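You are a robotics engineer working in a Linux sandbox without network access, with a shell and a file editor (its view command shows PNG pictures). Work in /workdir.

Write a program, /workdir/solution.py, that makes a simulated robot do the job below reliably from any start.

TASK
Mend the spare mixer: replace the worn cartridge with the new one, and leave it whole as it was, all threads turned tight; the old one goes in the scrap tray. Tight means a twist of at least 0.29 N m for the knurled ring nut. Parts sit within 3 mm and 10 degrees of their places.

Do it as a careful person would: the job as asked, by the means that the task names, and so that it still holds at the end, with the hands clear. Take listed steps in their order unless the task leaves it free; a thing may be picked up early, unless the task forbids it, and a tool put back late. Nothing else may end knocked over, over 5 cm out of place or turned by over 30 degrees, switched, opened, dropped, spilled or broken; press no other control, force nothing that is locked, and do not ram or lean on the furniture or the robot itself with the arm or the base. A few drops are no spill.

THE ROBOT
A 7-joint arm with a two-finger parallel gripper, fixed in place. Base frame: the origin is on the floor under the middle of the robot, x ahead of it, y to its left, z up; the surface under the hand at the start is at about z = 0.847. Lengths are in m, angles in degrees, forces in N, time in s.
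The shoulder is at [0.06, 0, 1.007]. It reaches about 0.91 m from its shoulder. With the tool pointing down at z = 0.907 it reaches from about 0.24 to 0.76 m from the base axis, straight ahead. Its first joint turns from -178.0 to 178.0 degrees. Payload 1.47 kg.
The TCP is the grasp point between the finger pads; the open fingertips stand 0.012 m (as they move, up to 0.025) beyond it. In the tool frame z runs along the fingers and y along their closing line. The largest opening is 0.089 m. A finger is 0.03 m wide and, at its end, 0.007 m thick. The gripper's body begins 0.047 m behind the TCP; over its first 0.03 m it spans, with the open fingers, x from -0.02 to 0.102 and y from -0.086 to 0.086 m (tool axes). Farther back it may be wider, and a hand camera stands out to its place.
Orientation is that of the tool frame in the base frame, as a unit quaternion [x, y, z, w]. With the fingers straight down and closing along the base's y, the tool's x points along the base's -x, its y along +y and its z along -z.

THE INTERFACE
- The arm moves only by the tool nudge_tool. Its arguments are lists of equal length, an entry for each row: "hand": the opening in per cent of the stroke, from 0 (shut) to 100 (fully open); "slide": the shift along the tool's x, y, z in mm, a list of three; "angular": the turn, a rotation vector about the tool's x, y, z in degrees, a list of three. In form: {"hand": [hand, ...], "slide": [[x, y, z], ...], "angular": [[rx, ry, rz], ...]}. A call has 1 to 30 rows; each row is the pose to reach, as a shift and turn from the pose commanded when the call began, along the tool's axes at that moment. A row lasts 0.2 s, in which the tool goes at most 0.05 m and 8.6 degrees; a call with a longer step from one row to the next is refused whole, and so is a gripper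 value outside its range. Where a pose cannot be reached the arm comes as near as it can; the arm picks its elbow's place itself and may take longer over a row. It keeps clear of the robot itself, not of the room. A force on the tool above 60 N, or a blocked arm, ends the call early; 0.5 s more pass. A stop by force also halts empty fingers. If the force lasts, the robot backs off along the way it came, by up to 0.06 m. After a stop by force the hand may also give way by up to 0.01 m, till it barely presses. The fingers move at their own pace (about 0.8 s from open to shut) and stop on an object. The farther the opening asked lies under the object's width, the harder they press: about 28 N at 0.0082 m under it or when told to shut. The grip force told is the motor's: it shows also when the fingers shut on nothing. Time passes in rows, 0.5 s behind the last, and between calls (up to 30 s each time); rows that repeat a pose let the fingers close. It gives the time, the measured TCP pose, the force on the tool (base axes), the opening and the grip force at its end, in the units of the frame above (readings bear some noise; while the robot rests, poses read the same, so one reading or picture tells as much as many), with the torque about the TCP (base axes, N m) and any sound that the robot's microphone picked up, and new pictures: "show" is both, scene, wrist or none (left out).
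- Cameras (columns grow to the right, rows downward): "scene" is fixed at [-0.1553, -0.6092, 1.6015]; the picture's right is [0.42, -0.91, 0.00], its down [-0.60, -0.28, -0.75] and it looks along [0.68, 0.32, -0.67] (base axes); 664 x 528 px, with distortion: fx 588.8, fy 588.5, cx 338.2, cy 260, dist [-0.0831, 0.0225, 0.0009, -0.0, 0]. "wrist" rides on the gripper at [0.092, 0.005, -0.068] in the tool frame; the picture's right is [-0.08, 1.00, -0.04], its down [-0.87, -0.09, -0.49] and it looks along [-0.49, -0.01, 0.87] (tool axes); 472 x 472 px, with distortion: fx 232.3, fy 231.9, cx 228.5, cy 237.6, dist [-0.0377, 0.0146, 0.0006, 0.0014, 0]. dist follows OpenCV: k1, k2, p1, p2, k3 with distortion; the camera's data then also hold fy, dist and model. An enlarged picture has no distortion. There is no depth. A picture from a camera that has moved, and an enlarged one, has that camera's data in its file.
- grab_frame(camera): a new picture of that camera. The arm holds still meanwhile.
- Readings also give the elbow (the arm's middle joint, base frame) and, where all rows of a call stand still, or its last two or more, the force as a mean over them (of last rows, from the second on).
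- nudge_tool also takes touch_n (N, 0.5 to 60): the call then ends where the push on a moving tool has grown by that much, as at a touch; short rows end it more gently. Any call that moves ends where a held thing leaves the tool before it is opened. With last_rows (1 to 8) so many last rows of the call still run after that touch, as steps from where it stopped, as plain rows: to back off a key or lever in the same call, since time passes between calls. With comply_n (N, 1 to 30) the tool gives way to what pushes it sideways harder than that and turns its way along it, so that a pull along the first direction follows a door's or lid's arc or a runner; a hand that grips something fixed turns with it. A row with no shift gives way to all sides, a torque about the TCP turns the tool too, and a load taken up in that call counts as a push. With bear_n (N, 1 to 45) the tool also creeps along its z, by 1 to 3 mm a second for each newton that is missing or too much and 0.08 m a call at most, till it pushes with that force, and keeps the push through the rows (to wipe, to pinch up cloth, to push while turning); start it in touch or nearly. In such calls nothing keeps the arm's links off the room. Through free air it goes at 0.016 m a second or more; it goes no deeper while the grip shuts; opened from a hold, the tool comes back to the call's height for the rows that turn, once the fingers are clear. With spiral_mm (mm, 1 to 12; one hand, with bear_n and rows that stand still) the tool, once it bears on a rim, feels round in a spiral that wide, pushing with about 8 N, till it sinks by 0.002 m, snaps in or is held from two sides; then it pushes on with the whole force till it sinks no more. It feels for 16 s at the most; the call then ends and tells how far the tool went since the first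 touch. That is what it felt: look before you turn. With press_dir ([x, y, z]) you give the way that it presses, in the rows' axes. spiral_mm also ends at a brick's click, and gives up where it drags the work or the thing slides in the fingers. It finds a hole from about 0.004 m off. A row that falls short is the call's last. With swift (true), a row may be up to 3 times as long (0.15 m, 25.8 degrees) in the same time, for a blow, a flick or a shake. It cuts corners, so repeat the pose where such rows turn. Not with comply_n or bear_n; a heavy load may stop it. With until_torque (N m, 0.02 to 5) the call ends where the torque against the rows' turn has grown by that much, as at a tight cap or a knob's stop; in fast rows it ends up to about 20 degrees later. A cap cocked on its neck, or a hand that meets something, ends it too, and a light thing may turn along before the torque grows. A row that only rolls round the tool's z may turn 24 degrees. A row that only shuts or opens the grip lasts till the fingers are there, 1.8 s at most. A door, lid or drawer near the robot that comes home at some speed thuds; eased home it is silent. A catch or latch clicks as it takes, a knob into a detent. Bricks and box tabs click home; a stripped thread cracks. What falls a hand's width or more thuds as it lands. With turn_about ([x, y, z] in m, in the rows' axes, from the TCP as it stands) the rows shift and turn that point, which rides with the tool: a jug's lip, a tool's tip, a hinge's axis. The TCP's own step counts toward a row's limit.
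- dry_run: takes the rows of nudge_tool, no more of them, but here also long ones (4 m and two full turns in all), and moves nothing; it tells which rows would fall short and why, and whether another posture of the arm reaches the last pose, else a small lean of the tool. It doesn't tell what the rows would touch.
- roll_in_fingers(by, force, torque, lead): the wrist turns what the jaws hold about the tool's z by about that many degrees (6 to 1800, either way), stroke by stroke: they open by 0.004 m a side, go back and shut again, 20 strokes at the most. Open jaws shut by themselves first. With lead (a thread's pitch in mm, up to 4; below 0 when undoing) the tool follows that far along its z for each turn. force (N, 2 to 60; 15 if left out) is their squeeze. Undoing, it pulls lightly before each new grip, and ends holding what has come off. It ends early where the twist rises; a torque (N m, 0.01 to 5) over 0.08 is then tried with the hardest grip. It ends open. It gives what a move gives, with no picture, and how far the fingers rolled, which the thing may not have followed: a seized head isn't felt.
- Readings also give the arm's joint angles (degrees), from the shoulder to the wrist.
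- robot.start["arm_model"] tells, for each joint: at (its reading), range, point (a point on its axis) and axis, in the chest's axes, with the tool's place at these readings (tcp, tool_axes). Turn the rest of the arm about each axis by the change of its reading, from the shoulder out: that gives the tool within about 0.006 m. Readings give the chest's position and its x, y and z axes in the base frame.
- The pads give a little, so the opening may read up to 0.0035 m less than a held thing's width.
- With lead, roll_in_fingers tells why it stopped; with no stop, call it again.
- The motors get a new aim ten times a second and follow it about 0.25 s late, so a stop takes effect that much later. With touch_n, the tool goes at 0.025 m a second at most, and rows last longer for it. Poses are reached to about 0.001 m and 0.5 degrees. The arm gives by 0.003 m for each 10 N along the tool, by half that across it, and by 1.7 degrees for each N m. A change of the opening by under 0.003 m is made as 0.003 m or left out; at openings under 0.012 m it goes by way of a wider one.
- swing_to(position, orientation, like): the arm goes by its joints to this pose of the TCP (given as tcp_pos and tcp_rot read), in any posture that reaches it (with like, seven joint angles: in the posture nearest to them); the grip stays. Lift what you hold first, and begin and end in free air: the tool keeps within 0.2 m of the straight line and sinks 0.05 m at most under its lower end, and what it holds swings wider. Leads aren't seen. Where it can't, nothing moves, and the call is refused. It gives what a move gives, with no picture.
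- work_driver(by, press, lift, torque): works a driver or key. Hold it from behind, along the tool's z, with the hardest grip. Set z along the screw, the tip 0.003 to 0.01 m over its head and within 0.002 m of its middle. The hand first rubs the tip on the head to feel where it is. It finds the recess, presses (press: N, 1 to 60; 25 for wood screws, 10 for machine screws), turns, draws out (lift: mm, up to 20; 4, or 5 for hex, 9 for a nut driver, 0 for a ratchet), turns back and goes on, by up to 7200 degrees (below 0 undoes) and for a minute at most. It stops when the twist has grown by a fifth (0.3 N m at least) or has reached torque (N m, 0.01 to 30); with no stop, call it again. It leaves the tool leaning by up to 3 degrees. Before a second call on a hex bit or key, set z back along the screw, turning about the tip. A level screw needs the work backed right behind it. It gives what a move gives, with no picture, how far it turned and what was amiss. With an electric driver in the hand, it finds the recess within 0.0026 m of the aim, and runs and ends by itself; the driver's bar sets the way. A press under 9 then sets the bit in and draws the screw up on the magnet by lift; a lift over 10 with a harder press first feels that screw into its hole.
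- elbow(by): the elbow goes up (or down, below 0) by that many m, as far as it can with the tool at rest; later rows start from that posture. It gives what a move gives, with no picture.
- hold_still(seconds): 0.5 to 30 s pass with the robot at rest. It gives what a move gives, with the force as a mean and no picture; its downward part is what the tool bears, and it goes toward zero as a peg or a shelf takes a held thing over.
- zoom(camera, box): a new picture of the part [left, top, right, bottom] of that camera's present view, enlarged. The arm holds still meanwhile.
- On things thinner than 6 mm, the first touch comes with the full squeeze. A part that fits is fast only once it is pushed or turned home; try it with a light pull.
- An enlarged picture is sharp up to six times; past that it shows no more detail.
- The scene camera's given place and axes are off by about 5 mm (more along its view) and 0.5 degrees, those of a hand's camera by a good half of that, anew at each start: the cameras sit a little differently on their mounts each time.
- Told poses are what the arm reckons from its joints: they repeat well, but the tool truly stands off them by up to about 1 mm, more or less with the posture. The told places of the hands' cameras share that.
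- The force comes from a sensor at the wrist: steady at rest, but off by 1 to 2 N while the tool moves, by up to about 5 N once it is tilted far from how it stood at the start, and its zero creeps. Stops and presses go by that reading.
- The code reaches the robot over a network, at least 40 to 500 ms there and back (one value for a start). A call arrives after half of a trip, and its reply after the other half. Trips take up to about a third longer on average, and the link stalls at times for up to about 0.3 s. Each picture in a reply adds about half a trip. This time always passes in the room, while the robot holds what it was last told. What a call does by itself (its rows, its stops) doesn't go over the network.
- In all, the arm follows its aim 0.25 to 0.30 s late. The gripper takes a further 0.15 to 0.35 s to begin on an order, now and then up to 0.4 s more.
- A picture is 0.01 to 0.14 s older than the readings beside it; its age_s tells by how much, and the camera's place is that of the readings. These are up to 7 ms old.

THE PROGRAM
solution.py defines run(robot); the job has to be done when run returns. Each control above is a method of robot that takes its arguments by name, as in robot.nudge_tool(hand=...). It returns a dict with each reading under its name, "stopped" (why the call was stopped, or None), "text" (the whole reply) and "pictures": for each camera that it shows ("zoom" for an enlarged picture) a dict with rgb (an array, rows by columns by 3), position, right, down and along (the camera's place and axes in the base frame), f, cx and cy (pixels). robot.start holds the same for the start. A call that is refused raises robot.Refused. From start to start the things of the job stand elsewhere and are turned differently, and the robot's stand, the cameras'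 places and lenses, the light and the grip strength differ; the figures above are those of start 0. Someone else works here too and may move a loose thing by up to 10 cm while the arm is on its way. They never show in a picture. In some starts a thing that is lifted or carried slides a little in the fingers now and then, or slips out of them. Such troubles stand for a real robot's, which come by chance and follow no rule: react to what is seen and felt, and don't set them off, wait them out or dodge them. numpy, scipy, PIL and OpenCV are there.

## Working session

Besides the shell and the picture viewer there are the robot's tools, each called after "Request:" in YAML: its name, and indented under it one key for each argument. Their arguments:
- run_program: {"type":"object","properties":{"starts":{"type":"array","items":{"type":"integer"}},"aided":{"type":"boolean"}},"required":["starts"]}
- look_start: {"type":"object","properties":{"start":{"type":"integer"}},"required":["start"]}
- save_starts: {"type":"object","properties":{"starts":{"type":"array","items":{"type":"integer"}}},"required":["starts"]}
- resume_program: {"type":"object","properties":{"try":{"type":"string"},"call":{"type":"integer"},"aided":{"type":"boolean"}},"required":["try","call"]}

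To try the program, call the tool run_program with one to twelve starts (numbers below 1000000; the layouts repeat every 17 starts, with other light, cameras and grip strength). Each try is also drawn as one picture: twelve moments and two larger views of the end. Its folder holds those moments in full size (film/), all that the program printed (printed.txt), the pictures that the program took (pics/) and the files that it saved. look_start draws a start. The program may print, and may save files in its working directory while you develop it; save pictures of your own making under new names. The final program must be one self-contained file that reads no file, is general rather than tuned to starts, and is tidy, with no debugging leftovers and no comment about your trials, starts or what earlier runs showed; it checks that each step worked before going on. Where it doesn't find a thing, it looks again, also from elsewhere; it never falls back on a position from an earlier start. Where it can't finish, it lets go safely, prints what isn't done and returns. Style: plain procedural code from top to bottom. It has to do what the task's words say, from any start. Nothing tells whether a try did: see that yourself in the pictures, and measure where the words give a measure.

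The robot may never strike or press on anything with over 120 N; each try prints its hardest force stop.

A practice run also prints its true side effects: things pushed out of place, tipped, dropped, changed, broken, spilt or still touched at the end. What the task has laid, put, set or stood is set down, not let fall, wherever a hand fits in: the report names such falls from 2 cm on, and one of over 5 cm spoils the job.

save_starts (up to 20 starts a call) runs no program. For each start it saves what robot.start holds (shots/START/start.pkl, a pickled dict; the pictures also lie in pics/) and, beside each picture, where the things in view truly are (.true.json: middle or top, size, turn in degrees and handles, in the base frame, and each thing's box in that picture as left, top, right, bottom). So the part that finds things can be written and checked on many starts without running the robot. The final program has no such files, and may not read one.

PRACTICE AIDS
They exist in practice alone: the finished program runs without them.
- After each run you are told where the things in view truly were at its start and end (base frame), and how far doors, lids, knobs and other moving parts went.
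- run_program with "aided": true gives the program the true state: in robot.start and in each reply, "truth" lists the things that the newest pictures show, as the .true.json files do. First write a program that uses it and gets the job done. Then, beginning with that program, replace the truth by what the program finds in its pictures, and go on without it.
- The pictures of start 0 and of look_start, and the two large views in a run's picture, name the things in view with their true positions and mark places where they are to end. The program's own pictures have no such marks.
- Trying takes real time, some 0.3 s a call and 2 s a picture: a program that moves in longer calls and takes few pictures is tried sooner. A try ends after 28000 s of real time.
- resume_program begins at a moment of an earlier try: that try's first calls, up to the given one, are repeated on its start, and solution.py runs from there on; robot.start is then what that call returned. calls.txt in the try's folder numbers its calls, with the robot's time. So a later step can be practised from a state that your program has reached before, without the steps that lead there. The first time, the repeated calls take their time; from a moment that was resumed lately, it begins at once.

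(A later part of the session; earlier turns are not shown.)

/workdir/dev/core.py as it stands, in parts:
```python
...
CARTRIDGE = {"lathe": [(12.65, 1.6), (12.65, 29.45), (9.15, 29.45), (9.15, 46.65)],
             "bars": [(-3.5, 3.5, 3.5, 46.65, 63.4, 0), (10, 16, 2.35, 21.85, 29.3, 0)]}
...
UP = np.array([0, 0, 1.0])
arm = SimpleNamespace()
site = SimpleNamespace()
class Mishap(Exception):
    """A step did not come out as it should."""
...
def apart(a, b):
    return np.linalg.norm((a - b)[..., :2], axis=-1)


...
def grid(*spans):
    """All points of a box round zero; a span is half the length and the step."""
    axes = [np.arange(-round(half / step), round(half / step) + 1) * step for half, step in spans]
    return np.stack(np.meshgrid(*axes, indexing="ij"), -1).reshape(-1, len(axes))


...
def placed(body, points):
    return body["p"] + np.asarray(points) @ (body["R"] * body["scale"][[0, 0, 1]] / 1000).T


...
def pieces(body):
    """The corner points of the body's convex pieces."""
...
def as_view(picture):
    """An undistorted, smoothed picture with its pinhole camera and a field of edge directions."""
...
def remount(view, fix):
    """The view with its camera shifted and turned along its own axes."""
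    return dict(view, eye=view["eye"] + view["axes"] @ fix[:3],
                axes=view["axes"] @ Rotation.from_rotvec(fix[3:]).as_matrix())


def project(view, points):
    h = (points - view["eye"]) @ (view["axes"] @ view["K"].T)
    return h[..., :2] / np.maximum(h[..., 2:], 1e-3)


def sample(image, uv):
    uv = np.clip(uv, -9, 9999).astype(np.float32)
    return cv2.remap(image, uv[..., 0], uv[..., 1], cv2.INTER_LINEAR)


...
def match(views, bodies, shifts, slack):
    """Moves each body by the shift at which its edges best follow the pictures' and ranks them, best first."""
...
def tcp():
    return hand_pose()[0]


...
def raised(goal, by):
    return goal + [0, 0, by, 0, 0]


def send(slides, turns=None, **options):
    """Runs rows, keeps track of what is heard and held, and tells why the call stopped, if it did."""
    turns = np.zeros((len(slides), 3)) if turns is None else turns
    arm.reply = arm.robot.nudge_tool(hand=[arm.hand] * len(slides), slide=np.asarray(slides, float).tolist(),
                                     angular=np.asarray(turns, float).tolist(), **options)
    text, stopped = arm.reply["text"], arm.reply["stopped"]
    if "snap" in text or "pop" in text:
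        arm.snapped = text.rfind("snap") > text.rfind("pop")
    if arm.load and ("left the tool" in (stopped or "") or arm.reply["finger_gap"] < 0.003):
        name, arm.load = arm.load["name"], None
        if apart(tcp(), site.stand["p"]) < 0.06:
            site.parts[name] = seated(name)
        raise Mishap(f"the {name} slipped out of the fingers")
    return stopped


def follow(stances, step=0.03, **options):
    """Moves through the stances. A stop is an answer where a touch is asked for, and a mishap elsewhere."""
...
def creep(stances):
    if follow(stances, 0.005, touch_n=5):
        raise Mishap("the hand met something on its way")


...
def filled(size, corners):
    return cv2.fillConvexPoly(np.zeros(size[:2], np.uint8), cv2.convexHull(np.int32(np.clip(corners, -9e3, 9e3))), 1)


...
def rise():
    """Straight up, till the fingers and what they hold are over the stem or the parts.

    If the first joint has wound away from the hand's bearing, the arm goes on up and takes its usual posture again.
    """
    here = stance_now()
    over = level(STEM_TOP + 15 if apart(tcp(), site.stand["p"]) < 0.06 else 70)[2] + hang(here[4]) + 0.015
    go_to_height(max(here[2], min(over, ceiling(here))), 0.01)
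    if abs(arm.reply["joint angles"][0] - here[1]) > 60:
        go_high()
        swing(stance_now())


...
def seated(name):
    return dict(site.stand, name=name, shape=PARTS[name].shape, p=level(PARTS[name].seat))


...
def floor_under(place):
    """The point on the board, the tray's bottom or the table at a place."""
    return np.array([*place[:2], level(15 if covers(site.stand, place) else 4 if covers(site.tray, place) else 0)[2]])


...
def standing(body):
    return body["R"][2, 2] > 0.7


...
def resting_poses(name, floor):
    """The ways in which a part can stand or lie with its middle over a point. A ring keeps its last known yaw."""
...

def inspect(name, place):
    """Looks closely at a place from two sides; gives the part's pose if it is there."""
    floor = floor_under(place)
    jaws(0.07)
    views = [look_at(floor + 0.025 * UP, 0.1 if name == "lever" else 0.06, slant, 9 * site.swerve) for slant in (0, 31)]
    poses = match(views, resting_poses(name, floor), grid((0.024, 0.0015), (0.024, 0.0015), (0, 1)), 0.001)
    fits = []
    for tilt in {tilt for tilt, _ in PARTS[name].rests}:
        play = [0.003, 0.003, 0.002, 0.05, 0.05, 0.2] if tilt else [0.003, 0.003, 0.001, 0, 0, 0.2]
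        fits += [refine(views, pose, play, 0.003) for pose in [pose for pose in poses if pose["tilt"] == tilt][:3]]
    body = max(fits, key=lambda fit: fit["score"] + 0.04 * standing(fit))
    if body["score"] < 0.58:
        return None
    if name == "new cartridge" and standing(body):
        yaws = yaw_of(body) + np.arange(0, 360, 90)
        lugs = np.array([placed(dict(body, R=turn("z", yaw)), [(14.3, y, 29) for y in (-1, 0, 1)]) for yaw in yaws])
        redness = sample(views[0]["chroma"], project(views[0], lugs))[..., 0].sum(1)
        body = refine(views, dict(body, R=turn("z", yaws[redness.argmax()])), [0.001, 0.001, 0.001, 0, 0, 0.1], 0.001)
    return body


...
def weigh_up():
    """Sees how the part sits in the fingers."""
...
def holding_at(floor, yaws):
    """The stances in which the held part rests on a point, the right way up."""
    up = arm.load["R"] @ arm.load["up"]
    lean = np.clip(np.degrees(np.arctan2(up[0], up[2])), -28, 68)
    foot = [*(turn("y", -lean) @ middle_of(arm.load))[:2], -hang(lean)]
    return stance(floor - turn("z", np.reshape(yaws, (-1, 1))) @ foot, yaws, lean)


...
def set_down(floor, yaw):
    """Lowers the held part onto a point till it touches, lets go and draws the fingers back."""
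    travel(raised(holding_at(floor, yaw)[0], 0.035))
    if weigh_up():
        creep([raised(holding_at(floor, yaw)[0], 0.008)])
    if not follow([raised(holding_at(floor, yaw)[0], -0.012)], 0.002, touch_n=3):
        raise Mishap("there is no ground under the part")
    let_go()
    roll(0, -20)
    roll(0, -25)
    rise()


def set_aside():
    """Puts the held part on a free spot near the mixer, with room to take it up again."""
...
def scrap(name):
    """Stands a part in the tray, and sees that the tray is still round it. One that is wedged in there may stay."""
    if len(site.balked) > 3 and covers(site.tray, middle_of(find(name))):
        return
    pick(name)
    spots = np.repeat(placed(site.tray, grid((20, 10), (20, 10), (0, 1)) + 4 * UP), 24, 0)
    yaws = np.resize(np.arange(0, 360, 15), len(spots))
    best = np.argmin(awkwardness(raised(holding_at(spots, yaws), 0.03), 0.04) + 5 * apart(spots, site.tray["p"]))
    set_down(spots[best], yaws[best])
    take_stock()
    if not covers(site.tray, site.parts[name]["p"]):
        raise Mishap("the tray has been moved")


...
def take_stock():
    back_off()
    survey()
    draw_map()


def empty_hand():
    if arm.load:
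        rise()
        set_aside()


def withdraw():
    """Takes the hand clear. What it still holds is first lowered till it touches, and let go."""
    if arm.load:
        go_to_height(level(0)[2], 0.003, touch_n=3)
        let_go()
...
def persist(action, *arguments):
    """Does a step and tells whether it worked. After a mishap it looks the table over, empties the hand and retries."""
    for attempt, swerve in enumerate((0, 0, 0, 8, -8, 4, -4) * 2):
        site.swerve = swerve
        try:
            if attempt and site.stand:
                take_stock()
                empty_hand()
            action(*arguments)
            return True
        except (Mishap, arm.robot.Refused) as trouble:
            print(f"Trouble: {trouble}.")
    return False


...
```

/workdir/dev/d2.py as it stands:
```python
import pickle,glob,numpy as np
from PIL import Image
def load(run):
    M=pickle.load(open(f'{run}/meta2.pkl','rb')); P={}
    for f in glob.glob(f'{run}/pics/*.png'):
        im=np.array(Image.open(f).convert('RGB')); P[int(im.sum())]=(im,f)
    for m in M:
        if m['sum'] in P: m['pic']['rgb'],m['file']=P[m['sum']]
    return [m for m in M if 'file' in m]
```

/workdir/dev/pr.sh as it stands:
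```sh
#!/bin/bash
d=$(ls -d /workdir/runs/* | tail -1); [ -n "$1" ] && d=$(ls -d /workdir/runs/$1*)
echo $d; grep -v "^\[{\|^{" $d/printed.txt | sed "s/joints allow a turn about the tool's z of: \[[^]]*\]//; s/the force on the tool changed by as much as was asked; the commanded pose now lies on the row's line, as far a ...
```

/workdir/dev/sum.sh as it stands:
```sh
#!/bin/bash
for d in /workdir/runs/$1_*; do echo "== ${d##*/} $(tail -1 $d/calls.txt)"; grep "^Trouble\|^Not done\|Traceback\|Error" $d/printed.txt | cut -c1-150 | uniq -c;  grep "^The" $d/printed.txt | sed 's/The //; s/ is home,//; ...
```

Request:
run_program:
  starts: [108,118,119,120,121,122,123,124]
  aided: true

```text
start 108: the program ran to its end; ended at 1623 s after 830 calls; force stops 0; side effects: none; picture: runs/022_start108/film.png
truly, at the start (base frame, m): new cartridge middle [0.459, -0.179, 0.785], turned 86.0 degrees; chrome shroud middle [0.548, -0.102, 0.854], turned -104.0 degrees; mixer lever middle [0.52, -0.094, 0.888], turned -104.0 degrees; scrap tray top [0.41, -0.296, 0.759], turned 27.0 degrees; scrap tray middle [0.41, -0.296, 0.768], turned 27.0 degrees; mini lotion middle [0.585, -0.486, 0.801], turned 6.0 degrees
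truly, at the end (base frame, m): new cartridge middle [0.547, -0.101, 0.861], turned -104.0 degrees; knurled ring nut middle [0.548, -0.102, 0.852], turned -33.0 degrees; chrome shroud middle [0.548, -0.102, 0.854], turned -104.0 degrees; mixer lever middle [0.52, -0.095, 0.888], turned -104.0 degrees; worn cartridge middle [0.41, -0.294, 0.789], turned -150.0 degrees; scrap tray top [0.411, -0.296, 0.759], turned 27.0 degrees; hand cream tube middle [0.654, 0.02, 0.823], turned -106.0 degrees; leaflet middle [0.805, -0.2, 0.896], turned -121.0 degrees; scrap tray middle [0.411, -0.296, 0.768], turned 27.0 degrees

start 118: the program ran to its end; ended at 724 s after 378 calls; force stops 24, the hardest at 81 N; side effects: none; picture: runs/022_start118/film.png
truly, at the start (base frame, m): new cartridge middle [0.451, -0.575, 0.622], turned 133.0 degrees; chrome shroud middle [0.52, -0.422, 0.683], turned -135.0 degrees; mixer lever middle [0.501, -0.402, 0.714], turned -135.0 degrees; scrap tray top [0.271, -0.568, 0.598], turned 102.0 degrees; soap refill bottle middle [0.04, -0.678, 0.688], turned -23.0 degrees; toothbrush cup middle [0.24, -0.296, 0.641], turned -115.0 degrees
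truly, at the end (base frame, m): new cartridge middle [0.451, -0.575, 0.622], turned 133.0 degrees; knurled ring nut middle [0.515, -0.417, 0.704], turned 13.0 degrees; chrome shroud middle [0.346, -0.433, 0.607], turned -146.0 degrees; mixer lever middle [0.56, -0.254, 0.609], turned -118.0 degrees; worn cartridge middle [0.52, -0.421, 0.69], turned -135.0 degrees; scrap tray top [0.271, -0.568, 0.598], turned 102.0 degrees; toothbrush cup middle [0.24, -0.296, 0.641], turned -115.0 degrees

start 119: the program ran to its end; ended at 2065 s after 926 calls; force stops 0; side effects: mixer shroud was dropped, not set down; picture: runs/022_start119/film.png
truly, at the start (base frame, m): new cartridge middle [0.296, -0.338, 0.879], turned 178.0 degrees; chrome shroud middle [0.491, -0.304, 0.953], turned -134.0 degrees; mixer lever middle [0.471, -0.284, 0.989], turned -134.0 degrees; scrap tray top [0.362, -0.493, 0.852], turned -146.0 degrees; mini conditioner middle [0.305, -0.184, 0.894], turned -132.0 degrees
truly, at the end (base frame, m): new cartridge middle [0.296, -0.338, 0.879], turned 178.0 degrees; knurled ring nut middle [0.491, -0.304, 0.952], turned -132.0 degrees; chrome shroud middle [0.504, -0.216, 0.887], turned -58.0 degrees; mixer lever middle [0.469, -0.16, 0.865], turned -2.0 degrees; worn cartridge middle [0.49, -0.302, 0.96], turned -134.0 degrees; scrap tray top [0.362, -0.493, 0.852], turned -146.0 degrees; bath salt box middle [0.155, -0.419, 0.899], turned 26.0 degrees; scrap tray middle [0.362, -0.493, 0.86], turned -146.0 degrees

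start 120: the program ran to its end; ended at 1426 s after 604 calls; force stops 0; side effects: mixer lever on the floor; picture: runs/022_start120/film.png
truly, at the start (base frame, m): new cartridge middle [0.311, -0.323, 0.863], turned 138.0 degrees; chrome shroud middle [0.453, -0.4, 0.936], turned -140.0 degrees; mixer lever middle [0.434, -0.377, 0.973], turned -140.0 degrees; scrap tray top [0.271, -0.539, 0.835], turned -129.0 degrees; shampoo bottle middle [0.125, -0.394, 0.953], turned -138.0 degrees; mini lotion middle [0.421, -0.165, 0.879], turned 31.0 degrees; scrap tray middle [0.271, -0.539, 0.844], turned -129.0 degrees
truly, at the end (base frame, m): new cartridge middle [0.311, -0.323, 0.863], turned 138.0 degrees; chrome shroud middle [0.453, -0.4, 0.936], turned -140.0 degrees; worn cartridge middle [0.452, -0.398, 0.944], turned -140.0 degrees; scrap tray top [0.271, -0.539, 0.835], turned -129.0 degrees; shampoo bottle middle [0.125, -0.394, 0.953], turned -138.0 degrees; scrap tray middle [0.271, -0.539, 0.844], turned -129.0 degrees

start 121: the program ran to its end; ended at 1797 s after 952 calls; force stops 0; side effects: none; picture: runs/022_start121/film.png
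truly, at the start (base frame, m): new cartridge middle [0.248, -0.48, 0.793], turned 89.0 degrees; chrome shroud middle [0.427, -0.522, 0.873], turned -149.0 degrees; mixer lever middle [0.411, -0.495, 0.913], turned -149.0 degrees; scrap tray top [0.242, -0.648, 0.762], turned 84.0 degrees
truly, at the end (base frame, m): new cartridge middle [0.427, -0.52, 0.881], turned -149.0 degrees; knurled ring nut middle [0.427, -0.522, 0.871], turned 8.0 degrees; chrome shroud middle [0.427, -0.522, 0.873], turned -149.0 degrees; mixer lever middle [0.411, -0.495, 0.913], turned -148.0 degrees; worn cartridge middle [0.241, -0.646, 0.797], turned 179.0 degrees; scrap tray top [0.242, -0.649, 0.762], turned 84.0 degrees; mini shower gel middle [0.418, -0.374, 0.805], turned 106.0 degrees

start 122: the program ran to its end; ended at 2136 s after 989 calls; force stops 0; side effects: mixer worn was dropped, not set down; picture: runs/022_start122/film.png
truly, at the start (base frame, m): new cartridge middle [0.426, 0.553, 0.753], turned 156.0 degrees; chrome shroud middle [0.297, 0.622, 0.828], turned -36.0 degrees; mixer lever middle [0.28, 0.599, 0.865], turned -36.0 degrees; scrap tray top [0.496, 0.452, 0.725], turned 80.0 degrees; cotton ball jar middle [0.337, 0.316, 0.796], turned -118.0 degrees; scrap tray middle [0.496, 0.452, 0.734], turned 80.0 degrees
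truly, at the end (base frame, m): new cartridge middle [0.427, 0.553, 0.753], turned 158.0 degrees; chrome shroud middle [0.542, 0.313, 0.736], turned 176.0 degrees; mixer lever middle [0.203, 0.465, 0.739], turned -126.0 degrees; worn cartridge middle [0.356, 0.282, 0.858], turned -70.0 degrees; scrap tray top [0.496, 0.452, 0.725], turned 80.0 degrees; shampoo bottle middle [0.135, 0.665, 0.843], turned 110.0 degrees

start 123: the program ran to its end; ended at 2201 s after 1040 calls; force stops 0; side effects: mixer cartridge on the floor; picture: runs/022_start123/film.png
truly, at the start (base frame, m): new cartridge middle [0.389, -0.242, 0.813], turned -3.0 degrees; chrome shroud middle [0.504, -0.332, 0.895], turned -132.0 degrees; mixer lever middle [0.481, -0.31, 0.935], turned -132.0 degrees; scrap tray top [0.333, -0.404, 0.782], turned -151.0 degrees; scrap tray middle [0.333, -0.404, 0.791], turned -151.0 degrees; mini shower gel middle [0.464, -0.539, 0.828], turned -93.0 degrees
truly, at the end (base frame, m): knurled ring nut middle [0.659, -0.147, 0.789], turned 179.0 degrees; chrome shroud middle [0.419, -0.118, 0.793], turned 162.0 degrees; mixer lever middle [0.519, -0.162, 0.797], turned -105.0 degrees; worn cartridge middle [0.332, -0.403, 0.817], turned -179.0 degrees; scrap tray top [0.333, -0.404, 0.782], turned -151.0 degrees; scrap tray middle [0.333, -0.404, 0.791], turned -151.0 degrees

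start 124: the program ran to its end; ended at 1514 s after 869 calls; force stops 0; side effects: mixer worn was dropped, not set down; picture: runs/022_start124/film.png
truly, at the start (base frame, m): new cartridge middle [0.452, -0.415, 0.837], turned 158.0 degrees; chrome shroud middle [0.544, -0.324, 0.916], turned -127.0 degrees; mixer lever middle [0.52, -0.306, 0.956], turned -127.0 degrees; scrap tray top [0.33, -0.502, 0.807], turned -113.0 degrees; scrap tray middle [0.33, -0.502, 0.816], turned -113.0 degrees
truly, at the end (base frame, m): new cartridge middle [0.543, -0.323, 0.924], turned -126.0 degrees; knurled ring nut middle [0.544, -0.324, 0.914], turned -37.0 degrees; chrome shroud middle [0.544, -0.324, 0.916], turned -134.0 degrees; mixer lever middle [0.52, -0.306, 0.956], turned -127.0 degrees; worn cartridge middle [0.33, -0.5, 0.841], turned -164.0 degrees; scrap tray top [0.33, -0.503, 0.807], turned -113.0 degrees; leaflet middle [0.763, -0.508, 0.949], turned -138.0 degrees
```

```bash
cd /workdir && cat > dev/sum2.sh <<'EOF'
#!/bin/bash
bash /workdir/dev/sum.sh $1 | sed 's/ *\([0-9]*\) Trouble: the/\1/; s/ out of the fingers//; s/ it was looked for//; s/ on its way//; s/ cartridge//; s/ nudge_tool//' | cut -c1-90 | tr '\n' ';' | sed 's/==/\n==/g' | cut -c1-${2:-600}; echo; grep -h -A25 Traceback /workdir/runs/$1_*/printed.txt | head -40
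EOF
bash dev/sum2.sh 022; bash dev/pr.sh 022_start118 190 | grep -v "step " | grep -B9 -A14 -m1 "^Trouble"
```

```text
== 022_start108 830 1623.1 s;3 worn slipped.;1 worn is not where.;new +0.1|nut 0.4 N m, -1.1|shroud -0.1|lever -0.2|mixer is mended.|;
== 022_start118 378 723.8 s;1 lever slipped.;1 nut slipped.;1 hand met something.;      1 Trouble: stopped in row 4: the force on the tool passed its limit at 79 N (the rea;      1 Trouble: stopped in row 5: the force on the tool passed its limit at 77 N (the rea;      1 Trouble: stopped in row 4: the force on the tool passed its limit at 76 N (the rea;      1 Trouble: stopped in row 5: the force on the tool passed its limit at 78 N (the rea;      1 Trouble: stopped in row 4: the force on the tool passed its limit at 76 N (the rea;      1 Trouble: stopped in row 4: the force on the tool passed
== 022_start119 926 2065.0 s;2 lever slipped.;1 part is not between the fingers.;1 shroud slipped.;13 shroud is not where.;      1 Not done: take off the shroud, take off the nut, put the worn in the tray, put in ;;
== 022_start120 604 1425.7 s;1 hand met something.;2 lever slipped.;11 lever is not where.;      1 Not done: take off the lever, find the mixer's axis, take off the shroud, take off;;
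== 022_start121 952 1797.1 s;1 views are not centred on the mixer.;1 lever slipped.;1 lever is not where.;1 part is not between the fingers.;1 lever is not where.;1 lever slipped.;1 worn slipped.;1 hand met something.;new +0.4|nut 0.4 N m, +0.0|shroud -0.1|lever +0.0|mixer is mended.|;
== 022_start122 987 2136.2 s;1 shroud slipped.;1 worn slipped.;1 hand met something.;1 worn slipped.;11 worn is not where.;      1 Not done: put the worn in the tray, put in the new cartridge, screw on the nut, pu;;
== 022_start123 1040 2200.4 s;1 lever slipped.;1 hand met something.;2 lever slipped.;1 nut slipped.;1 new is not where.;1 part is not between the fingers.;2 new slipped.;10 new is not where.;      1 Not done: put in the new, screw on the nut, put on the shroud, put on the lever.;;
== 022_start124 867 1513.5 s;1 lever slipped.;1re is no ground under the part.;2 worn slipped.;1 lever slipped.;new -0.4|nut 0.4 N m, -1.5|shroud +0.0|lever +0.1|mixer is mended.|;

  truth [([0.451, -0.575, 0.622], 133.0, 0)]
 inspect(new cartridge, [0.4458, -0.5681, 0.5963]) = <p[ 450.6 -577.2  596.6] yaw43.4 tilt0.0 sc0.93> t114 p[ 446.2 -568.7  709.5] w34 l0 F[ 0.4  0.4 -0.5] g70.3 j-12 
>persist(take_off, lever)
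 feel_top(lever) = 0.7236 t133 p[ 520.1 -423.4  784.1] w2 l-0 F[ 0.4  0.  -0.1] g0.0 j-26 
  best_grip(<p[ 520.8 -423.1  700.3] yaw135.1 tilt0.0 sc0.87>) = ([0.6255, -42.5563, 0.7268, 2.3676, 0.0],0.0405,[0.0, 0.0, 1.0]) t133 p[ 520.1 -423.4  784.1] w2 l-0 F[ 0.4  0.  -0.1] g0.0 j
   ! heard: pop t157 p[ 522.6 -424.7  742. ] w3 l0 F[-0.2  0.3 -0.8] g40.3 j-24
  pull(0.7344, [0.42, -0.3, -0.08]) = True t157 p[ 522.6 -424.7  742. ] w3 l0 F[-0.2  0.3 -0.8] g40.3 j-24 
 grasp(lever) = True t158 p[ 522.3 -424.9  772. ] w2 l0 F[ 0.2  0.  -1.1] g40.3 j-25 
DROP lever t162 p[ 586.1 -268.5  714.3] w-0 l0 F[ 0.4 -0.2  0.1] g52.5 j-29
Trouble: the lever slipped out of the fingers.
  swing([0.3421, -15.9373, 1.0103, -140.0, 0.0]) = True t180 p[ 388.8  -93.7 1010.1] w-140 l0 F[ 0.3 -0.2 -0.2] g88.8 j42 
  swing([0.4421, 0.0627, 1.0103, -45.0, 0.0]) = True t186 p[ 502.4    0.5 1010.3] w-45 l-0 F[ 0.1 -0.1 -0.2] g88.8 j7 
  swing([0.6421, -51.9373, 1.0103, 0.0, 20.0]) = True t194 p[ 456.6 -504.8 1010.2] w0 l20 F[-0.1 -0.2  0.1] g88.8 j33 
  swing([0.4421, -75.9373, 1.0103, 45.0, 0.0]) = True t201 p[ 168.1 -429.1 1010.1] w45 l0 F[ 0.3 -0.3  0.1] g88.8 j-3 
  swing([0.3421, -59.9373, 1.0103, 140.0, 0.0]) = True t206 p[ 231.3 -296.7 1010.5] w140 l-0 F[ 0.2 -0.1  0. ] g88.8 j-22 
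 survey() = None t206 p[ 231.3 -296.7 1010.5] w140 l-0 F[ 0.2 -0.1  0. ] g88.8 j-22 
 likely_places(lever) = [[0.7208, -0.2781, 0.5963],[0.7008, -0.3281, 0.5963],[0.5508, -0.4731, 0.5963],[0.5608, -0.6731, 0.5963]] t206 p[ 231.3 -296.7 1010.5] w140 l-0 F[ 0.2 -0.1  0. ] g88.
  truth [([0.707, -0.302, 0.609], -21.0, 0)]
  truth [([0.707, -0.302, 0.609], -21.0, 0)]
  truth [([0.707, -0.302, 0.609], -21.0, 0)]
  truth [([0.707, -0.302, 0.609], -21.0, 0)]
 inspect(lever, [0.7208, -0.2781, 0.5963]) = <p[ 721.1 -277.6  619.7] yaw-114.0 tilt174.5 sc0.72> t223 p[ 720.1 -275.4  710.9] w-98 l0 F[ 0.4 -0.3 -0.2] g69.9 j-14 
  best_grip(<p[ 721.1 -277.6  619.7] yaw-114.0 tilt174.5 sc0.72>) = ([0.7044, -22.8764, 0.6346, 1.1557, 30.0],0.0409,[0.0919, 0.0262, -0.9954]) t223 p[ 720.1 -275.4  710.9] w-98 l0 F[ 0.4 -0
 grasp(lever) = False t251 p[ 708.9 -273.1  713. ] w1 l30 F[ 0.4 -0.5 -1.3] g40.7 j-11 
```

```bash
cd /workdir && c(){ sed -E 's/ cartridge//; s/([0-9])\.[0-9]([] ])/\1\2/g; s/  +/ /g; s/(\.[0-9]{3})[0-9]/\1/g; s/best_grip\(<[^>]*>\)/grip/; s/stopped in row//' | cut -c1-165; }; echo == 118; bash dev/pr.sh 022_start118 300 | grep -v "step \|swing" | grep -B7 -A9 -m1 "nut slipped" | c; echo == 120; bash dev/pr.sh 022_start120 300 | grep -v "step \|swing\|truth" | grep -B7 -A2 -m1 "^Trouble" | c; echo == 124;  bash dev/pr.sh 022_start124 300 | grep -v "step \|swing\|survey\|likely" | uniq | grep -B4 -A2 -m1 "no ground" | c; bash dev/pr.sh 022_start124 300 | grep -v "step \|swing\|survey\|likely" | uniq | grep -B2 -A16 -m1 "worn cartridge slipped" | c
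```

```text
== 118
 free_arc() = (-120,120) t421 p[ 520 -422 749] w2 l-0 F[ 0 -0 -0] g23 j4 
 ! t480 p[ 520 -423 701] w-120 l0 F[ 0 0 -8] g39 j-16
 unscrew() = None t526 p[ 521 -423. 769] w-120 l0 F[ 0 -0 -0] g52 j-16 
 grip = ([0.625, -42.557, 0.705, 2.366, 0],0.038,[0.0, 0.0, 1]) t526 p[ 521 -423. 769] w-120 l0 F[ 0 -0 -0] g52 j-16 
 pull(0.711, [0.31, -0.39, 0.23]) = True t554 p[ 521 -422 713] w2 l-0 F[ 0 -0 -0] g39 j2 
 grasp(nut) = True t556 p[ 521 -423. 771. ] w2 l-0 F[ 0 -0 -0] g39 j2 
DROP nut t558 p[ 493. -361 771] w1 l0 F[ 0 -0 0. ] g51 j2
Trouble: the nut slipped out of the fingers.
 survey() = None t596 p[ 232. -296 1010] w140 l-0 F[ 0 -0 0] g88 j-21 
 likely_places(nut) = [[0.060, -0.773, 0.596],[0.460, -0.358, 0.596],[0.565, -0.678, 0.596],[0.275, -0.318, 0.596]] t596 p[ 232. -296 1010] w140 l-0 F[ 0 -0 0] g88 j
 truth [([0.515, -0.416, 0.705], 14.0, 40)]
 truth [([0.515, -0.416, 0.705], 14.0, 40)]
 truth [([0.515, -0.416, 0.705], 14.0, 40)]
 truth [([0.515, -0.416, 0.705], 14.0, 40)]
 inspect(nut, [0.060, -0.773, 0.596]) = None t612 p[ 222 -682 751] w74 l30 F[ 0 -0 0] g69 j15 
 truth [([0.515, -0.416, 0.705], 14.0, 40)]
 truth [([0.515, -0.416, 0.705], 14.0, 40)]
== 120
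 feel_top(lever) = 0.984 t116 p[ 456. -399 1043] w-56 l0 F[-0 -0 -0] g0 j-29 
 grip = ([0.562, -45.309, 0.983, 154.447, 0],0.044,[0.0, 0.0, 1]) t116 p[ 456. -399 1043] w-56 l0 F[-0 -0 -0] g0 j-29 
 ! heard: pop t143 p[ 455 -399 995] w155 l0 F[-0 0 -0] g43 j-6
 pull(0.990, [-0.04, -0.07, 0.07]) = True t143 p[ 455 -399 995] w155 l0 F[-0 0 -0] g43 j-6 
 grasp(lever) = True t144 p[ 455 -400. 1033] w155 l0 F[-0 -0 -1] g43 j-5 
 weigh_up() = True t152 p[ 535 -213 894] w0 l-0 F[-0 0 -0] g43 j-28 <p[ 1 -0. -26] yaw-30 tilt0 sc0.67>
 !  6: TOUCH t155 p[ 535 -214 871] w0 l0 F[-0 -0 0] g43 j-27
Trouble: the hand met something on its way.
 ! heard: thud |  11: the held thing left the tool; the commanded pose is now t t160 p[ 535 -215 1189] w0 l-0 F[-0 0. -0] g33 j-20
Trouble: the lever slipped out of the fingers.
== 124
 inspect(lever, [0.759, -0.205, 0.803]) = <p[ 762. -205 825] yaw21 tilt88 sc0.70> t225 p[ 554 -153. 1010] w-2 l30 F[ 0 -0 0] g70 j-29 
 grip = ([0.712, -16.006, 0.840, 142.393, -28],0.030,[-0.192, -0.981, 0.019]) t225 p[ 554 -153. 1010] w-2 l30 F[ 0 -0 0] g70 j-29 
 grasp(lever) = False t264 p[ 743 -196 932. ] w142 l-28 F[ 0 -0 -1] g30 j-30 
 weigh_up() = True t278 p[525 -70 876] w-69 l-28 F[-0 0. -1] g30 j-49 <p[ -4 15 -18] yaw-178 tilt89 sc0.75>
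Trouble: there is no ground under the part.
 weigh_up() = True t327 p[600 -85 902] w-69 l-28 F[-0 0 -0] g30 j-9 <p[ -5. 15 -19] yaw-179 tilt89 sc0.75>
 !  7: TOUCH t332 p[601 -83 840] w-69 l-28 F[-0 0 0] g30 j-11
 grasp(worn) = True t693 p[ 545. -324 1044] w3 l-0 F[-0 -0 -0] g19 j10 
DROP worn t695 p[ 439 -434 1044. ] w0 l-0 F[ 0 -0 -0] g31 j14
Trouble: the worn slipped out of the fingers.
 truth [([0.597, -0.46, 0.815], -140.0, 90)]
 inspect(worn, [0.604, -0.475, 0.803]) = <p[ 618. -487 819. ] yaw-139 tilt89 sc0.78> t744 p[ 523 -452. 1045] w151 l-0 F[ 0 -0 -0] g69 j2 
 grip = ([0.675, -39.743, 0.831, 9.640, 0],0.007,[-0.569, 0.821, 0.007]) t744 p[ 523 -452. 1045] w151 l-0 F[ 0 -0 -0] g69 j2 
 grasp(worn) = False t773 p[ 579 -431 918] w10 l-0 F[ 0 -0 -1] g10 j-10 
 weigh_up() = True t812 p[675 13. 864] w103 l-0 F[ 0 -0 -1. ] g10 j-12 <p[ 68 0. -15] yaw-90 tilt89 sc0.57>
 !  8: TOUCH t817 p[677. 13 831] w103 l-0 F[ 0 -0 -0] g10 j-11
 set_down([0.669, -0.020, 0.803], -101.899) = None t822 p[676 14 917] w103 l0 F[ 0 -0 -1. ] g30 j-11 
 truth [([0.667, -0.02, 0.816], 168.0, 90)]
 inspect(worn, [0.669, -0.020, 0.816]) = <p[658 -53 817] yaw-12 tilt90 sc0.82> t830 p[675 -21 916. ] w-2 l0 F[ 0 -0 -1] g70 j-19 
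 grip = ([0.604, -2.617, 0.833, -80.750, -28],0.027,[-0.001, -0.002, 1]) t830 p[675 -21 916. ] w-2 l0 F[ 0 -0 -1] g70 j-19 
 grasp(worn) = False t852 p[664 -27 922] w-81 l-28 F[ 0 -0 -1. ] g30 j-10 
 weigh_up() = True t857 p[634 -4 866] w-71 l62 F[ 0 -0 -0] g30 j-71 <p[-13 0 -26] yaw-70 tilt55 sc0.52>
 !  6: TOUCH t861 p[634 -4 832] w-72 l55 F[ 0 -0 -0] g30 j-67
 set_down([0.639, 0.009, 0.803], 70.968) = None t872 p[ 612 -38 1179] w-75 l0 F[ 0 0 -0] g49 j-1 
 truth [([0.64, 0.008, 0.837], 99.0, 0)]
 inspect(worn, [0.639, 0.008, 0.839]) = <p[638 7. 803] yaw9 tilt0 sc0.91> t881 p[645 6 914] w0 l0 F[ 0 -0 -0] g69 j2 
```

```bash
cd /workdir && python3 - <<'EOF'
import sys; sys.path.insert(0,'/workdir/dev')
import numpy as np, cv2
from d2 import load
ims=[]
M=load('/workdir/runs/022_start120'); W=[m for m in M if m['tag'].startswith('weigh')]; ims.append(W[0]['pic']['rgb']); print([t for t in W[0]['truth'] if 'lever' in t['name']])
M=load('/workdir/runs/022_start119'); S=[m for m in M if m['tag'].startswith('survey')]; ims.append(S[-4]['pic']['rgb'][130:400,100:370]); ims.append(S[-5]['pic']['rgb'][100:370,180:450]); print([t for m in S[-6:] for t in m['truth'] if 'shroud' in t['name']][-1])
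M=load('/workdir/runs/022_start118'); S=[m for m in M if m['tag'].startswith('survey')]; ims.append(S[-3]['pic']['rgb'][130:400,50:320])
import glob
ims.append(cv2.imread(sorted(glob.glob('/workdir/runs/022_start118/film/*'))[-1])[...,::-1])
cv2.imwrite('/workdir/dev/v.png',np.hstack([cv2.resize(i,(380*i.shape[1]//i.shape[0],380)) for i in ims])[...,::-1])
EOF
c(){ sed -E 's/ cartridge//; s/([0-9])\.[0-9]([] ])/\1\2/g; s/  +/ /g; s/(\.[0-9]{3})[0-9]/\1/g; s/best_grip\(<[^>]*>\)/grip/; s/stopped in row//' | cut -c1-165; }; echo == 118; bash dev/pr.sh 022_start118 300 | grep -v "step \|truth" | grep -B4 -A4 -m1 "hand met" | c; echo == 124; bash dev/pr.sh 022_start124 300 | grep -v "step \|swing\|survey\|likely" | uniq | awk '/DROP worn/{n++} n>1' | head -12 | c; echo == 119;  bash dev/pr.sh 022_start119 300 | grep -v "step \|swing\|survey\|truth" | uniq | awk '/DROP shroud/{n++} n>0' | sed -E 's/ t[0-9]+ p\[.*//' | head -9 | c
```

```text
[{'name': 'mixer lever', 'centre': [0.552, -0.24, 0.884], 'size': [0.045, 0.105, 0.035], 'yaw': 35.0, 'tilt': 1, 'foot_top_z': [0.866, 0.902]}]
{'name': 'chrome shroud', 'centre': [0.504, -0.216, 0.887], 'size': [0.047, 0.047, 0.028], 'yaw': -58.0, 'tilt': 88, 'foot_top_z': [0.856, 0.918]}
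== 118
 inspect(nut, [0.060, -0.773, 0.596]) = None t612 p[ 222 -682 751] w74 l30 F[ 0 -0 0] g69 j15 
 inspect(nut, [0.460, -0.358, 0.596]) = <p[ 449 -368 613] yaw-135 tilt93 sc0.59> t622 p[ 462 -359 710] w3 l-0 F[ 0 -0 0] g69 j-27 
 grip = ([0.522, -42.402, 0.627, 2.467, 30],0.017,[-0.998, 0.000, -0.063]) t622 p[ 462 -359 710] w3 l-0 F[ 0 -0 0] g69 j-27 
 !  2: TOUCH t641 p[ 448 -349 627] w2 l30 F[1 0 0] g21 j28
Trouble: the hand met something on its way.
 !  4: the force on the tool passed its limit at 79 N (the readings are from af t643 p[ 448 -349 628] w3 l27 F[-3 3 0] g21 j25
Trouble:  4: the force on the tool passed its limit at 79 N (the readings are from after the stop); the commanded pose is now the measured one.
 !  5: the force on the tool passed its limit at 77 N (the readings are from af t644 p[ 448 -348 629] w3 l26 F[ 1 -5. 0. ] g21 j22
Trouble:  5: the force on the tool passed its limit at 77 N (the readings are from after the stop); the commanded pose is now the measured one.
== 124
DROP worn t913 p[ 348 -492 1001] w3 l0 F[ 0 -0 -0] g31 j24
Trouble: the worn slipped out of the fingers.
 truth [([0.364, -0.483, 0.841], 161.0, 0)]
 inspect(worn, [0.364, -0.485, 0.803]) = <p[ 363 -484 808. ] yaw71 tilt0 sc0.93> t958 p[ 364 -492 919] w2 l-0 F[ 0 -0 -1. ] g69 j2 
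 grip = ([0.571, -57.976, 0.866, 35.297, 0],0.019,[0.0, 0.0, 1]) t958 p[ 364 -492 919] w2 l-0 F[ 0 -0 -1. ] g69 j2 
 grasp(worn) = True t983 p[ 362 -484 951] w35 l-0 F[ 0 -0 -1] g19 j7 
 weigh_up() = True t985 p[ 331 -501 901. ] w-2 l-0 F[ 0 -0 -0] g19 j5 <p[ 0 -0 -59. ] yaw165 tilt0 sc0.79>
 !  7: TOUCH t990 p[ 331. -502 866] w-2 l-1 F[ 0 0 -0] g19 j3
 set_down([0.330, -0.501, 0.807], 300) = None t994 p[ 331 -502. 918] w-2 l-1 F[ 0 -0 -0] g39 j3 
>persist(refit, new)
 truth [([0.452, -0.415, 0.837], 158.0, 0)]
 inspect(new, [0.450, -0.417, 0.837]) = <p[ 450 -417 803] yaw68 tilt0 sc0.91> t1038 p[ 450 -423 916] w28 l-0 F[ 0 -0 -0] g69 j2 
== 119
DROP shroud
Trouble: the shroud slipped out of the fingers.
 likely_places(shroud) = [[0.521, -0.213, 0.848],[0.491, -0.403, 0.848],[0.596, -0.323, 0.848],[0.616, -0.258, 0.848]]
 inspect(shroud, [0.521, -0.213, 0.848]) = None
 inspect(shroud, [0.491, -0.403, 0.848]) = None
 inspect(shroud, [0.596, -0.323, 0.848]) = None
 inspect(shroud, [0.616, -0.258, 0.848]) = None
Trouble: the shroud is not where it was looked for.
 likely_places(shroud) = [[0.516, -0.213, 0.848],[0.491, -0.403, 0.848],[0.841, 0.076, 0.848],[0.896, 0.111, 0.848]]
```

View /workdir/dev/v.png

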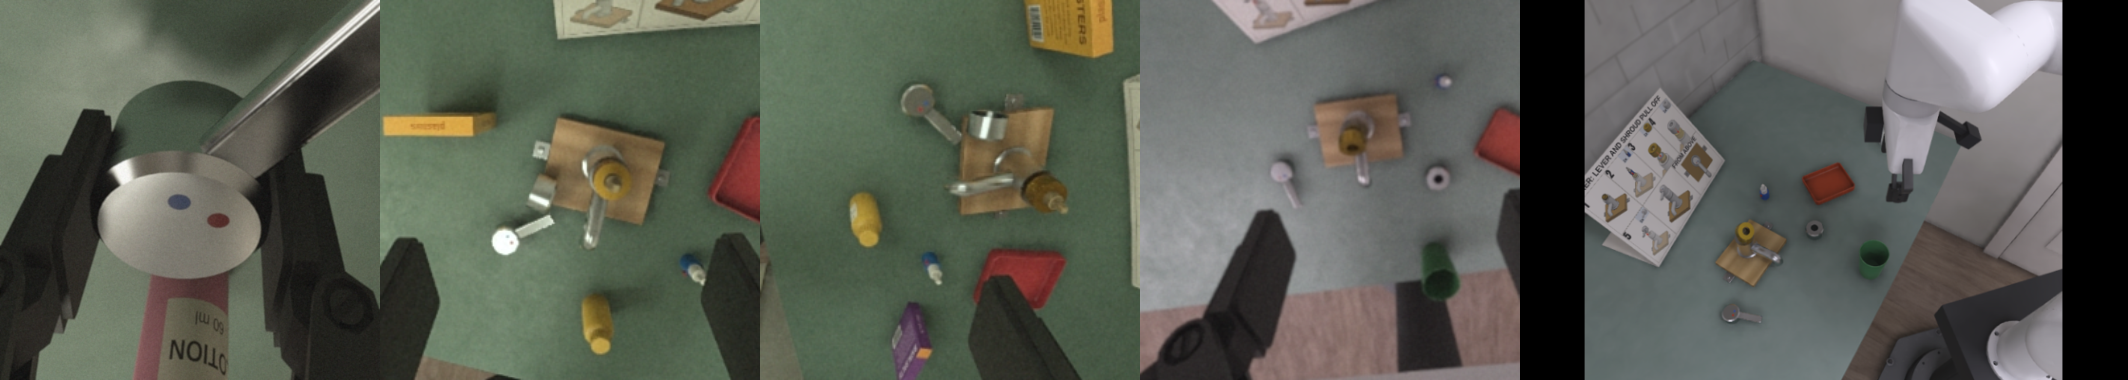

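```bash
cd /workdir && python3 - <<'EOF'
import re,glob,collections,numpy as np
D=collections.defaultdict(list)
for f in glob.glob('runs/018_*/printed.txt')+glob.glob('runs/02[012]_*/printed.txt'):
    T=None
    for l in open(f):
        if l.strip().startswith('truth'): T=eval(l.strip()[6:])
        m=re.search(r'inspect\((.*?), \[.*<p\[(.*?)\].*tilt([\d.]+) sc([\d.]+)',l)
        if m:
            p=np.array(m[2].split(),float); ok=bool(T) and np.linalg.norm(p[:2]-1000*np.array(T[0][0][:2]))<45
            D[m[1][-5:],ok].append(float(m[4]))
for k,v in sorted(D.items()): print(k,len(v),sorted(v)[:12] if k[1] else sorted(v)[::-1][:12])
EOF
python3 - <<'EOF'
s=open('/workdir/dev/core.py').read()
def rep(a,b,n=1):
    global s
    assert s.count(a)==n,(a,s.count(a))
    s=s.replace(a,b)
rep('''    poses = match(views, resting_poses(name, floor), grid((0.024, 0.0015), (0.024, 0.0015), (0, 1)), 0.001)
''','''    floors = np.array([floor_under(floor + step) for step in grid((0.024, 0.0015), (0.024, 0.0015), (0, 1))])
    poses = match(views, resting_poses(name, floor), floors - floor, 0.001)
''')
rep('''        if apart(tcp(), site.stand["p"]) < 0.06:
            site.parts[name] = seated(name)''','''        if apart(tcp(), site.stand["p"]) < 0.11:
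            site.parts[name] = seated(name)''')
rep('''    if abs(arm.reply["joint angles"][0] - here[1]) > 60:''','''    if abs(arm.reply["joint angles"][0] - here[1]) > (100 if arm.load else 60):''')
rep('''    if weigh_up():
        creep([raised(holding_at(floor, yaw)[0], 0.008)])
    if not follow([raised(holding_at(floor, yaw)[0], -0.012)], 0.002, touch_n=3):
        raise Mishap("there is no ground under the part")
''','''    weigh_up()
    near = raised(holding_at(floor, yaw)[0], 0.008)
    if follow([near], 0.005, touch_n=5):
        if weigh_up() and tcp()[2] > holding_at(floor, yaw)[0, 2] + 0.008:
            raise Mishap("something is in the way of the part")
    elif not follow([raised(near, -0.02)], 0.002, touch_n=3):
        raise Mishap("there is no ground under the part")
''')
rep('''def empty_hand():
    if arm.load:
        rise()
        set_aside()
''','''def empty_hand():
    """Sets aside what is held. Only if that fails is it carried up for a new look at the table."""
    if arm.load:
        try:
            rise()
            set_aside()
        except Mishap:
            take_stock()
            raise
''')
rep('''                take_stock()
                empty_hand()
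''','''                empty_hand()
                take_stock()
''')
rep('After a mishap it looks the table over, empties the hand and retries.','After a mishap it empties the hand, looks the table over and retries.')
open('/workdir/dev/core.py','w').write(s)
EOF
```

```text
('hroud', np.False_) 2 [0.6, 0.59]
('hroud', np.True_) 22 [0.6, 0.73, 0.85, 0.88, 0.88, 0.89, 0.89, 0.9, 0.91, 0.92, 0.92, 0.92]
('lever', np.False_) 1 [0.61]
('lever', np.True_) 133 [0.58, 0.58, 0.62, 0.63, 0.63, 0.63, 0.63, 0.64, 0.64, 0.64, 0.65, 0.65]
('nut', np.False_) 1 [0.59]
('nut', np.True_) 16 [0.92, 0.94, 0.94, 0.96, 0.96, 0.96, 0.97, 0.97, 0.98, 0.98, 0.98, 0.98]
('ridge', np.False_) 1 [0.8]
('ridge', np.True_) 207 [0.68, 0.7, 0.72, 0.72, 0.73, 0.74, 0.74, 0.75, 0.76, 0.76, 0.77, 0.77]
```

```bash
cd /workdir && python3 - <<'EOF'
s=open('/workdir/dev/core.py').read()
def rep(a,b,n=1):
    global s
    assert s.count(a)==n,(a,s.count(a))
    s=s.replace(a,b)
rep('''def inspect(name, place):''','''def blue_share(view, body):
    area = filled(view["tone"].shape, project(view, pieces(body)[-1]))
    return (area * (view["chroma"] @ [-1, 1] > 0.5)).sum() / max(area.sum(), 1)


def inspect(name, place):''')
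rep('''    if body["score"] < 0.58:
        return None
''','''    if body["score"] < (0.58 if name == "lever" else 0.63):
        return None
    if body["shape"] is CARTRIDGE and (blue_share(views[1], body) > 0.1) != (name == "new cartridge"):
        return None
''')
open('/workdir/dev/core.py','w').write(s)
EOF
cat > dev/t11.py <<'EOF'
import sys,glob,re; sys.path.insert(0,'/workdir/dev')
from multiprocessing import Pool
import numpy as np, cv2, collections
import core as C
from d2 import load
def one(run):
    cv2.setNumThreads(1); M=load(run); out=[]; C.arm.load=None; C.site.swerve=0; C.jaws=lambda g:None; n=collections.Counter()
    for i,m in enumerate(M):
        if m['tag'].startswith('inspect') and M[i-1]['tag']==m['tag'] and 'cartridge' in m['tag']:
            name=m['tag'][8:].split(',')[0]; place=np.array(eval(m['tag'][m['tag'].index('['):-1]))
            T=[t for t in m.get('truth') or [] if name in t['name']]
            if m.get('truth') and (not T or C.apart(np.array(T[0]['centre']),place)>0.03): continue
            k=name,bool(T and T[0].get('tilt',0)>40); n[k]+=1
            if n[k]>1+k[1]: continue
            C.site.stand=m['stand']; C.site.tray=m['tray']; C.site.parts=dict(m['parts']); V=[C.remount(C.as_view(x['pic']),m['mount']) for x in M[i-1:i+1]]
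            C.look_at=lambda *a:V.pop(0)
            def bs(v,b):
                s=BS(v,b); out.append((name,C.standing(b),round(float(s),2),round(b['score'],2))); return s
            C.blue_share=bs; C.inspect(name,place)
    return out
BS=C.blue_share
if __name__=='__main__':
    runs=sorted(r for a in sys.argv[1:] for r in glob.glob(f'/workdir/runs/{a}*'))
    with Pool(2) as p: R=sum(p.map(one,runs,1),[])
    for k in sorted({r[:2] for r in R}):
        v=sorted(r[2] for r in R if r[:2]==k); print(k,len(v),v[:5],v[-5:],'min score',min(r[3] for r in R if r[:2]==k))
EOF
OMP_NUM_THREADS=1 timeout 575 python3 dev/t11.py 015 016 018 020 021 022 2>&1 | tail
```

```text
('new cartridge', np.False_) 17 [0.16, 0.19, 0.2, 0.45, 0.5] [0.55, 0.59, 0.6, 0.65, 0.68] min score 0.72
('new cartridge', np.True_) 52 [0.0, 0.0, 0.01, 0.01, 0.02] [0.32, 0.38, 0.38, 0.38, 0.41] min score 0.85
('worn cartridge', np.False_) 22 [0.0, 0.0, 0.0, 0.0, 0.0] [0.0, 0.0, 0.0, 0.0, 0.0] min score 0.77
('worn cartridge', np.True_) 10 [0.0, 0.0, 0.0, 0.0, 0.0] [0.0, 0.0, 0.0, 0.0, 0.0] min score 0.9
```

```bash
cd /workdir && python3 - <<'EOF'
s=open('/workdir/dev/core.py').read()
def rep(a,b,n=1):
    global s
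    assert s.count(a)==n,(a,s.count(a))
    s=s.replace(a,b)
rep('''def blue_share(view, body):
    area = filled(view["tone"].shape, project(view, pieces(body)[-1]))
    return (area * (view["chroma"] @ [-1, 1] > 0.5)).sum() / max(area.sum(), 1)
''','''def blueness(view, body):
    """The log ratio of blue to red over a cartridge's barrel."""
    barrel = placed(body, grid((6, 2), (6, 2), (6, 2)) + (0 if standing(body) else 12) * UP)
    return np.median(sample(view["chroma"], project(view, barrel[None])) @ [-1, 1])
''')
rep('blue_share(views[1], body) > 0.1','blueness(views[1], body) > -0.1')
open('/workdir/dev/core.py','w').write(s)
EOF
sed -i 's/blue_share/blueness/g' dev/t11.py; OMP_NUM_THREADS=1 timeout 575 python3 dev/t11.py 015 016 018 020 021 022 2>&1 | tail
```

```text
('new cartridge', np.False_) 17 [0.43, 0.45, 0.48, 0.52, 0.64] [0.75, 0.76, 0.77, 0.86, 0.86] min score 0.72
('new cartridge', np.True_) 52 [0.38, 0.39, 0.39, 0.4, 0.41] [0.68, 0.69, 0.7, 0.76, 0.82] min score 0.85
('worn cartridge', np.False_) 22 [-0.6, -0.58, -0.58, -0.57, -0.56] [-0.47, -0.44, -0.44, -0.41, -0.41] min score 0.77
('worn cartridge', np.True_) 10 [-0.54, -0.5, -0.48, -0.46, -0.45] [-0.45, -0.43, -0.43, -0.38, -0.34] min score 0.9
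```

```bash
cd /workdir && sed -i 's/blueness(views\[1\], body) > -0.1/blueness(views[1], body) > 0/' dev/core.py; awk 'length>120' dev/core.py; cp dev/core.py dev/core_v4.py; cat dev/core.py dev/dbg.py > solution.py; python3 -c "import ast;ast.parse(open('/workdir/solution.py').read())"
```

```text
(no output)
```

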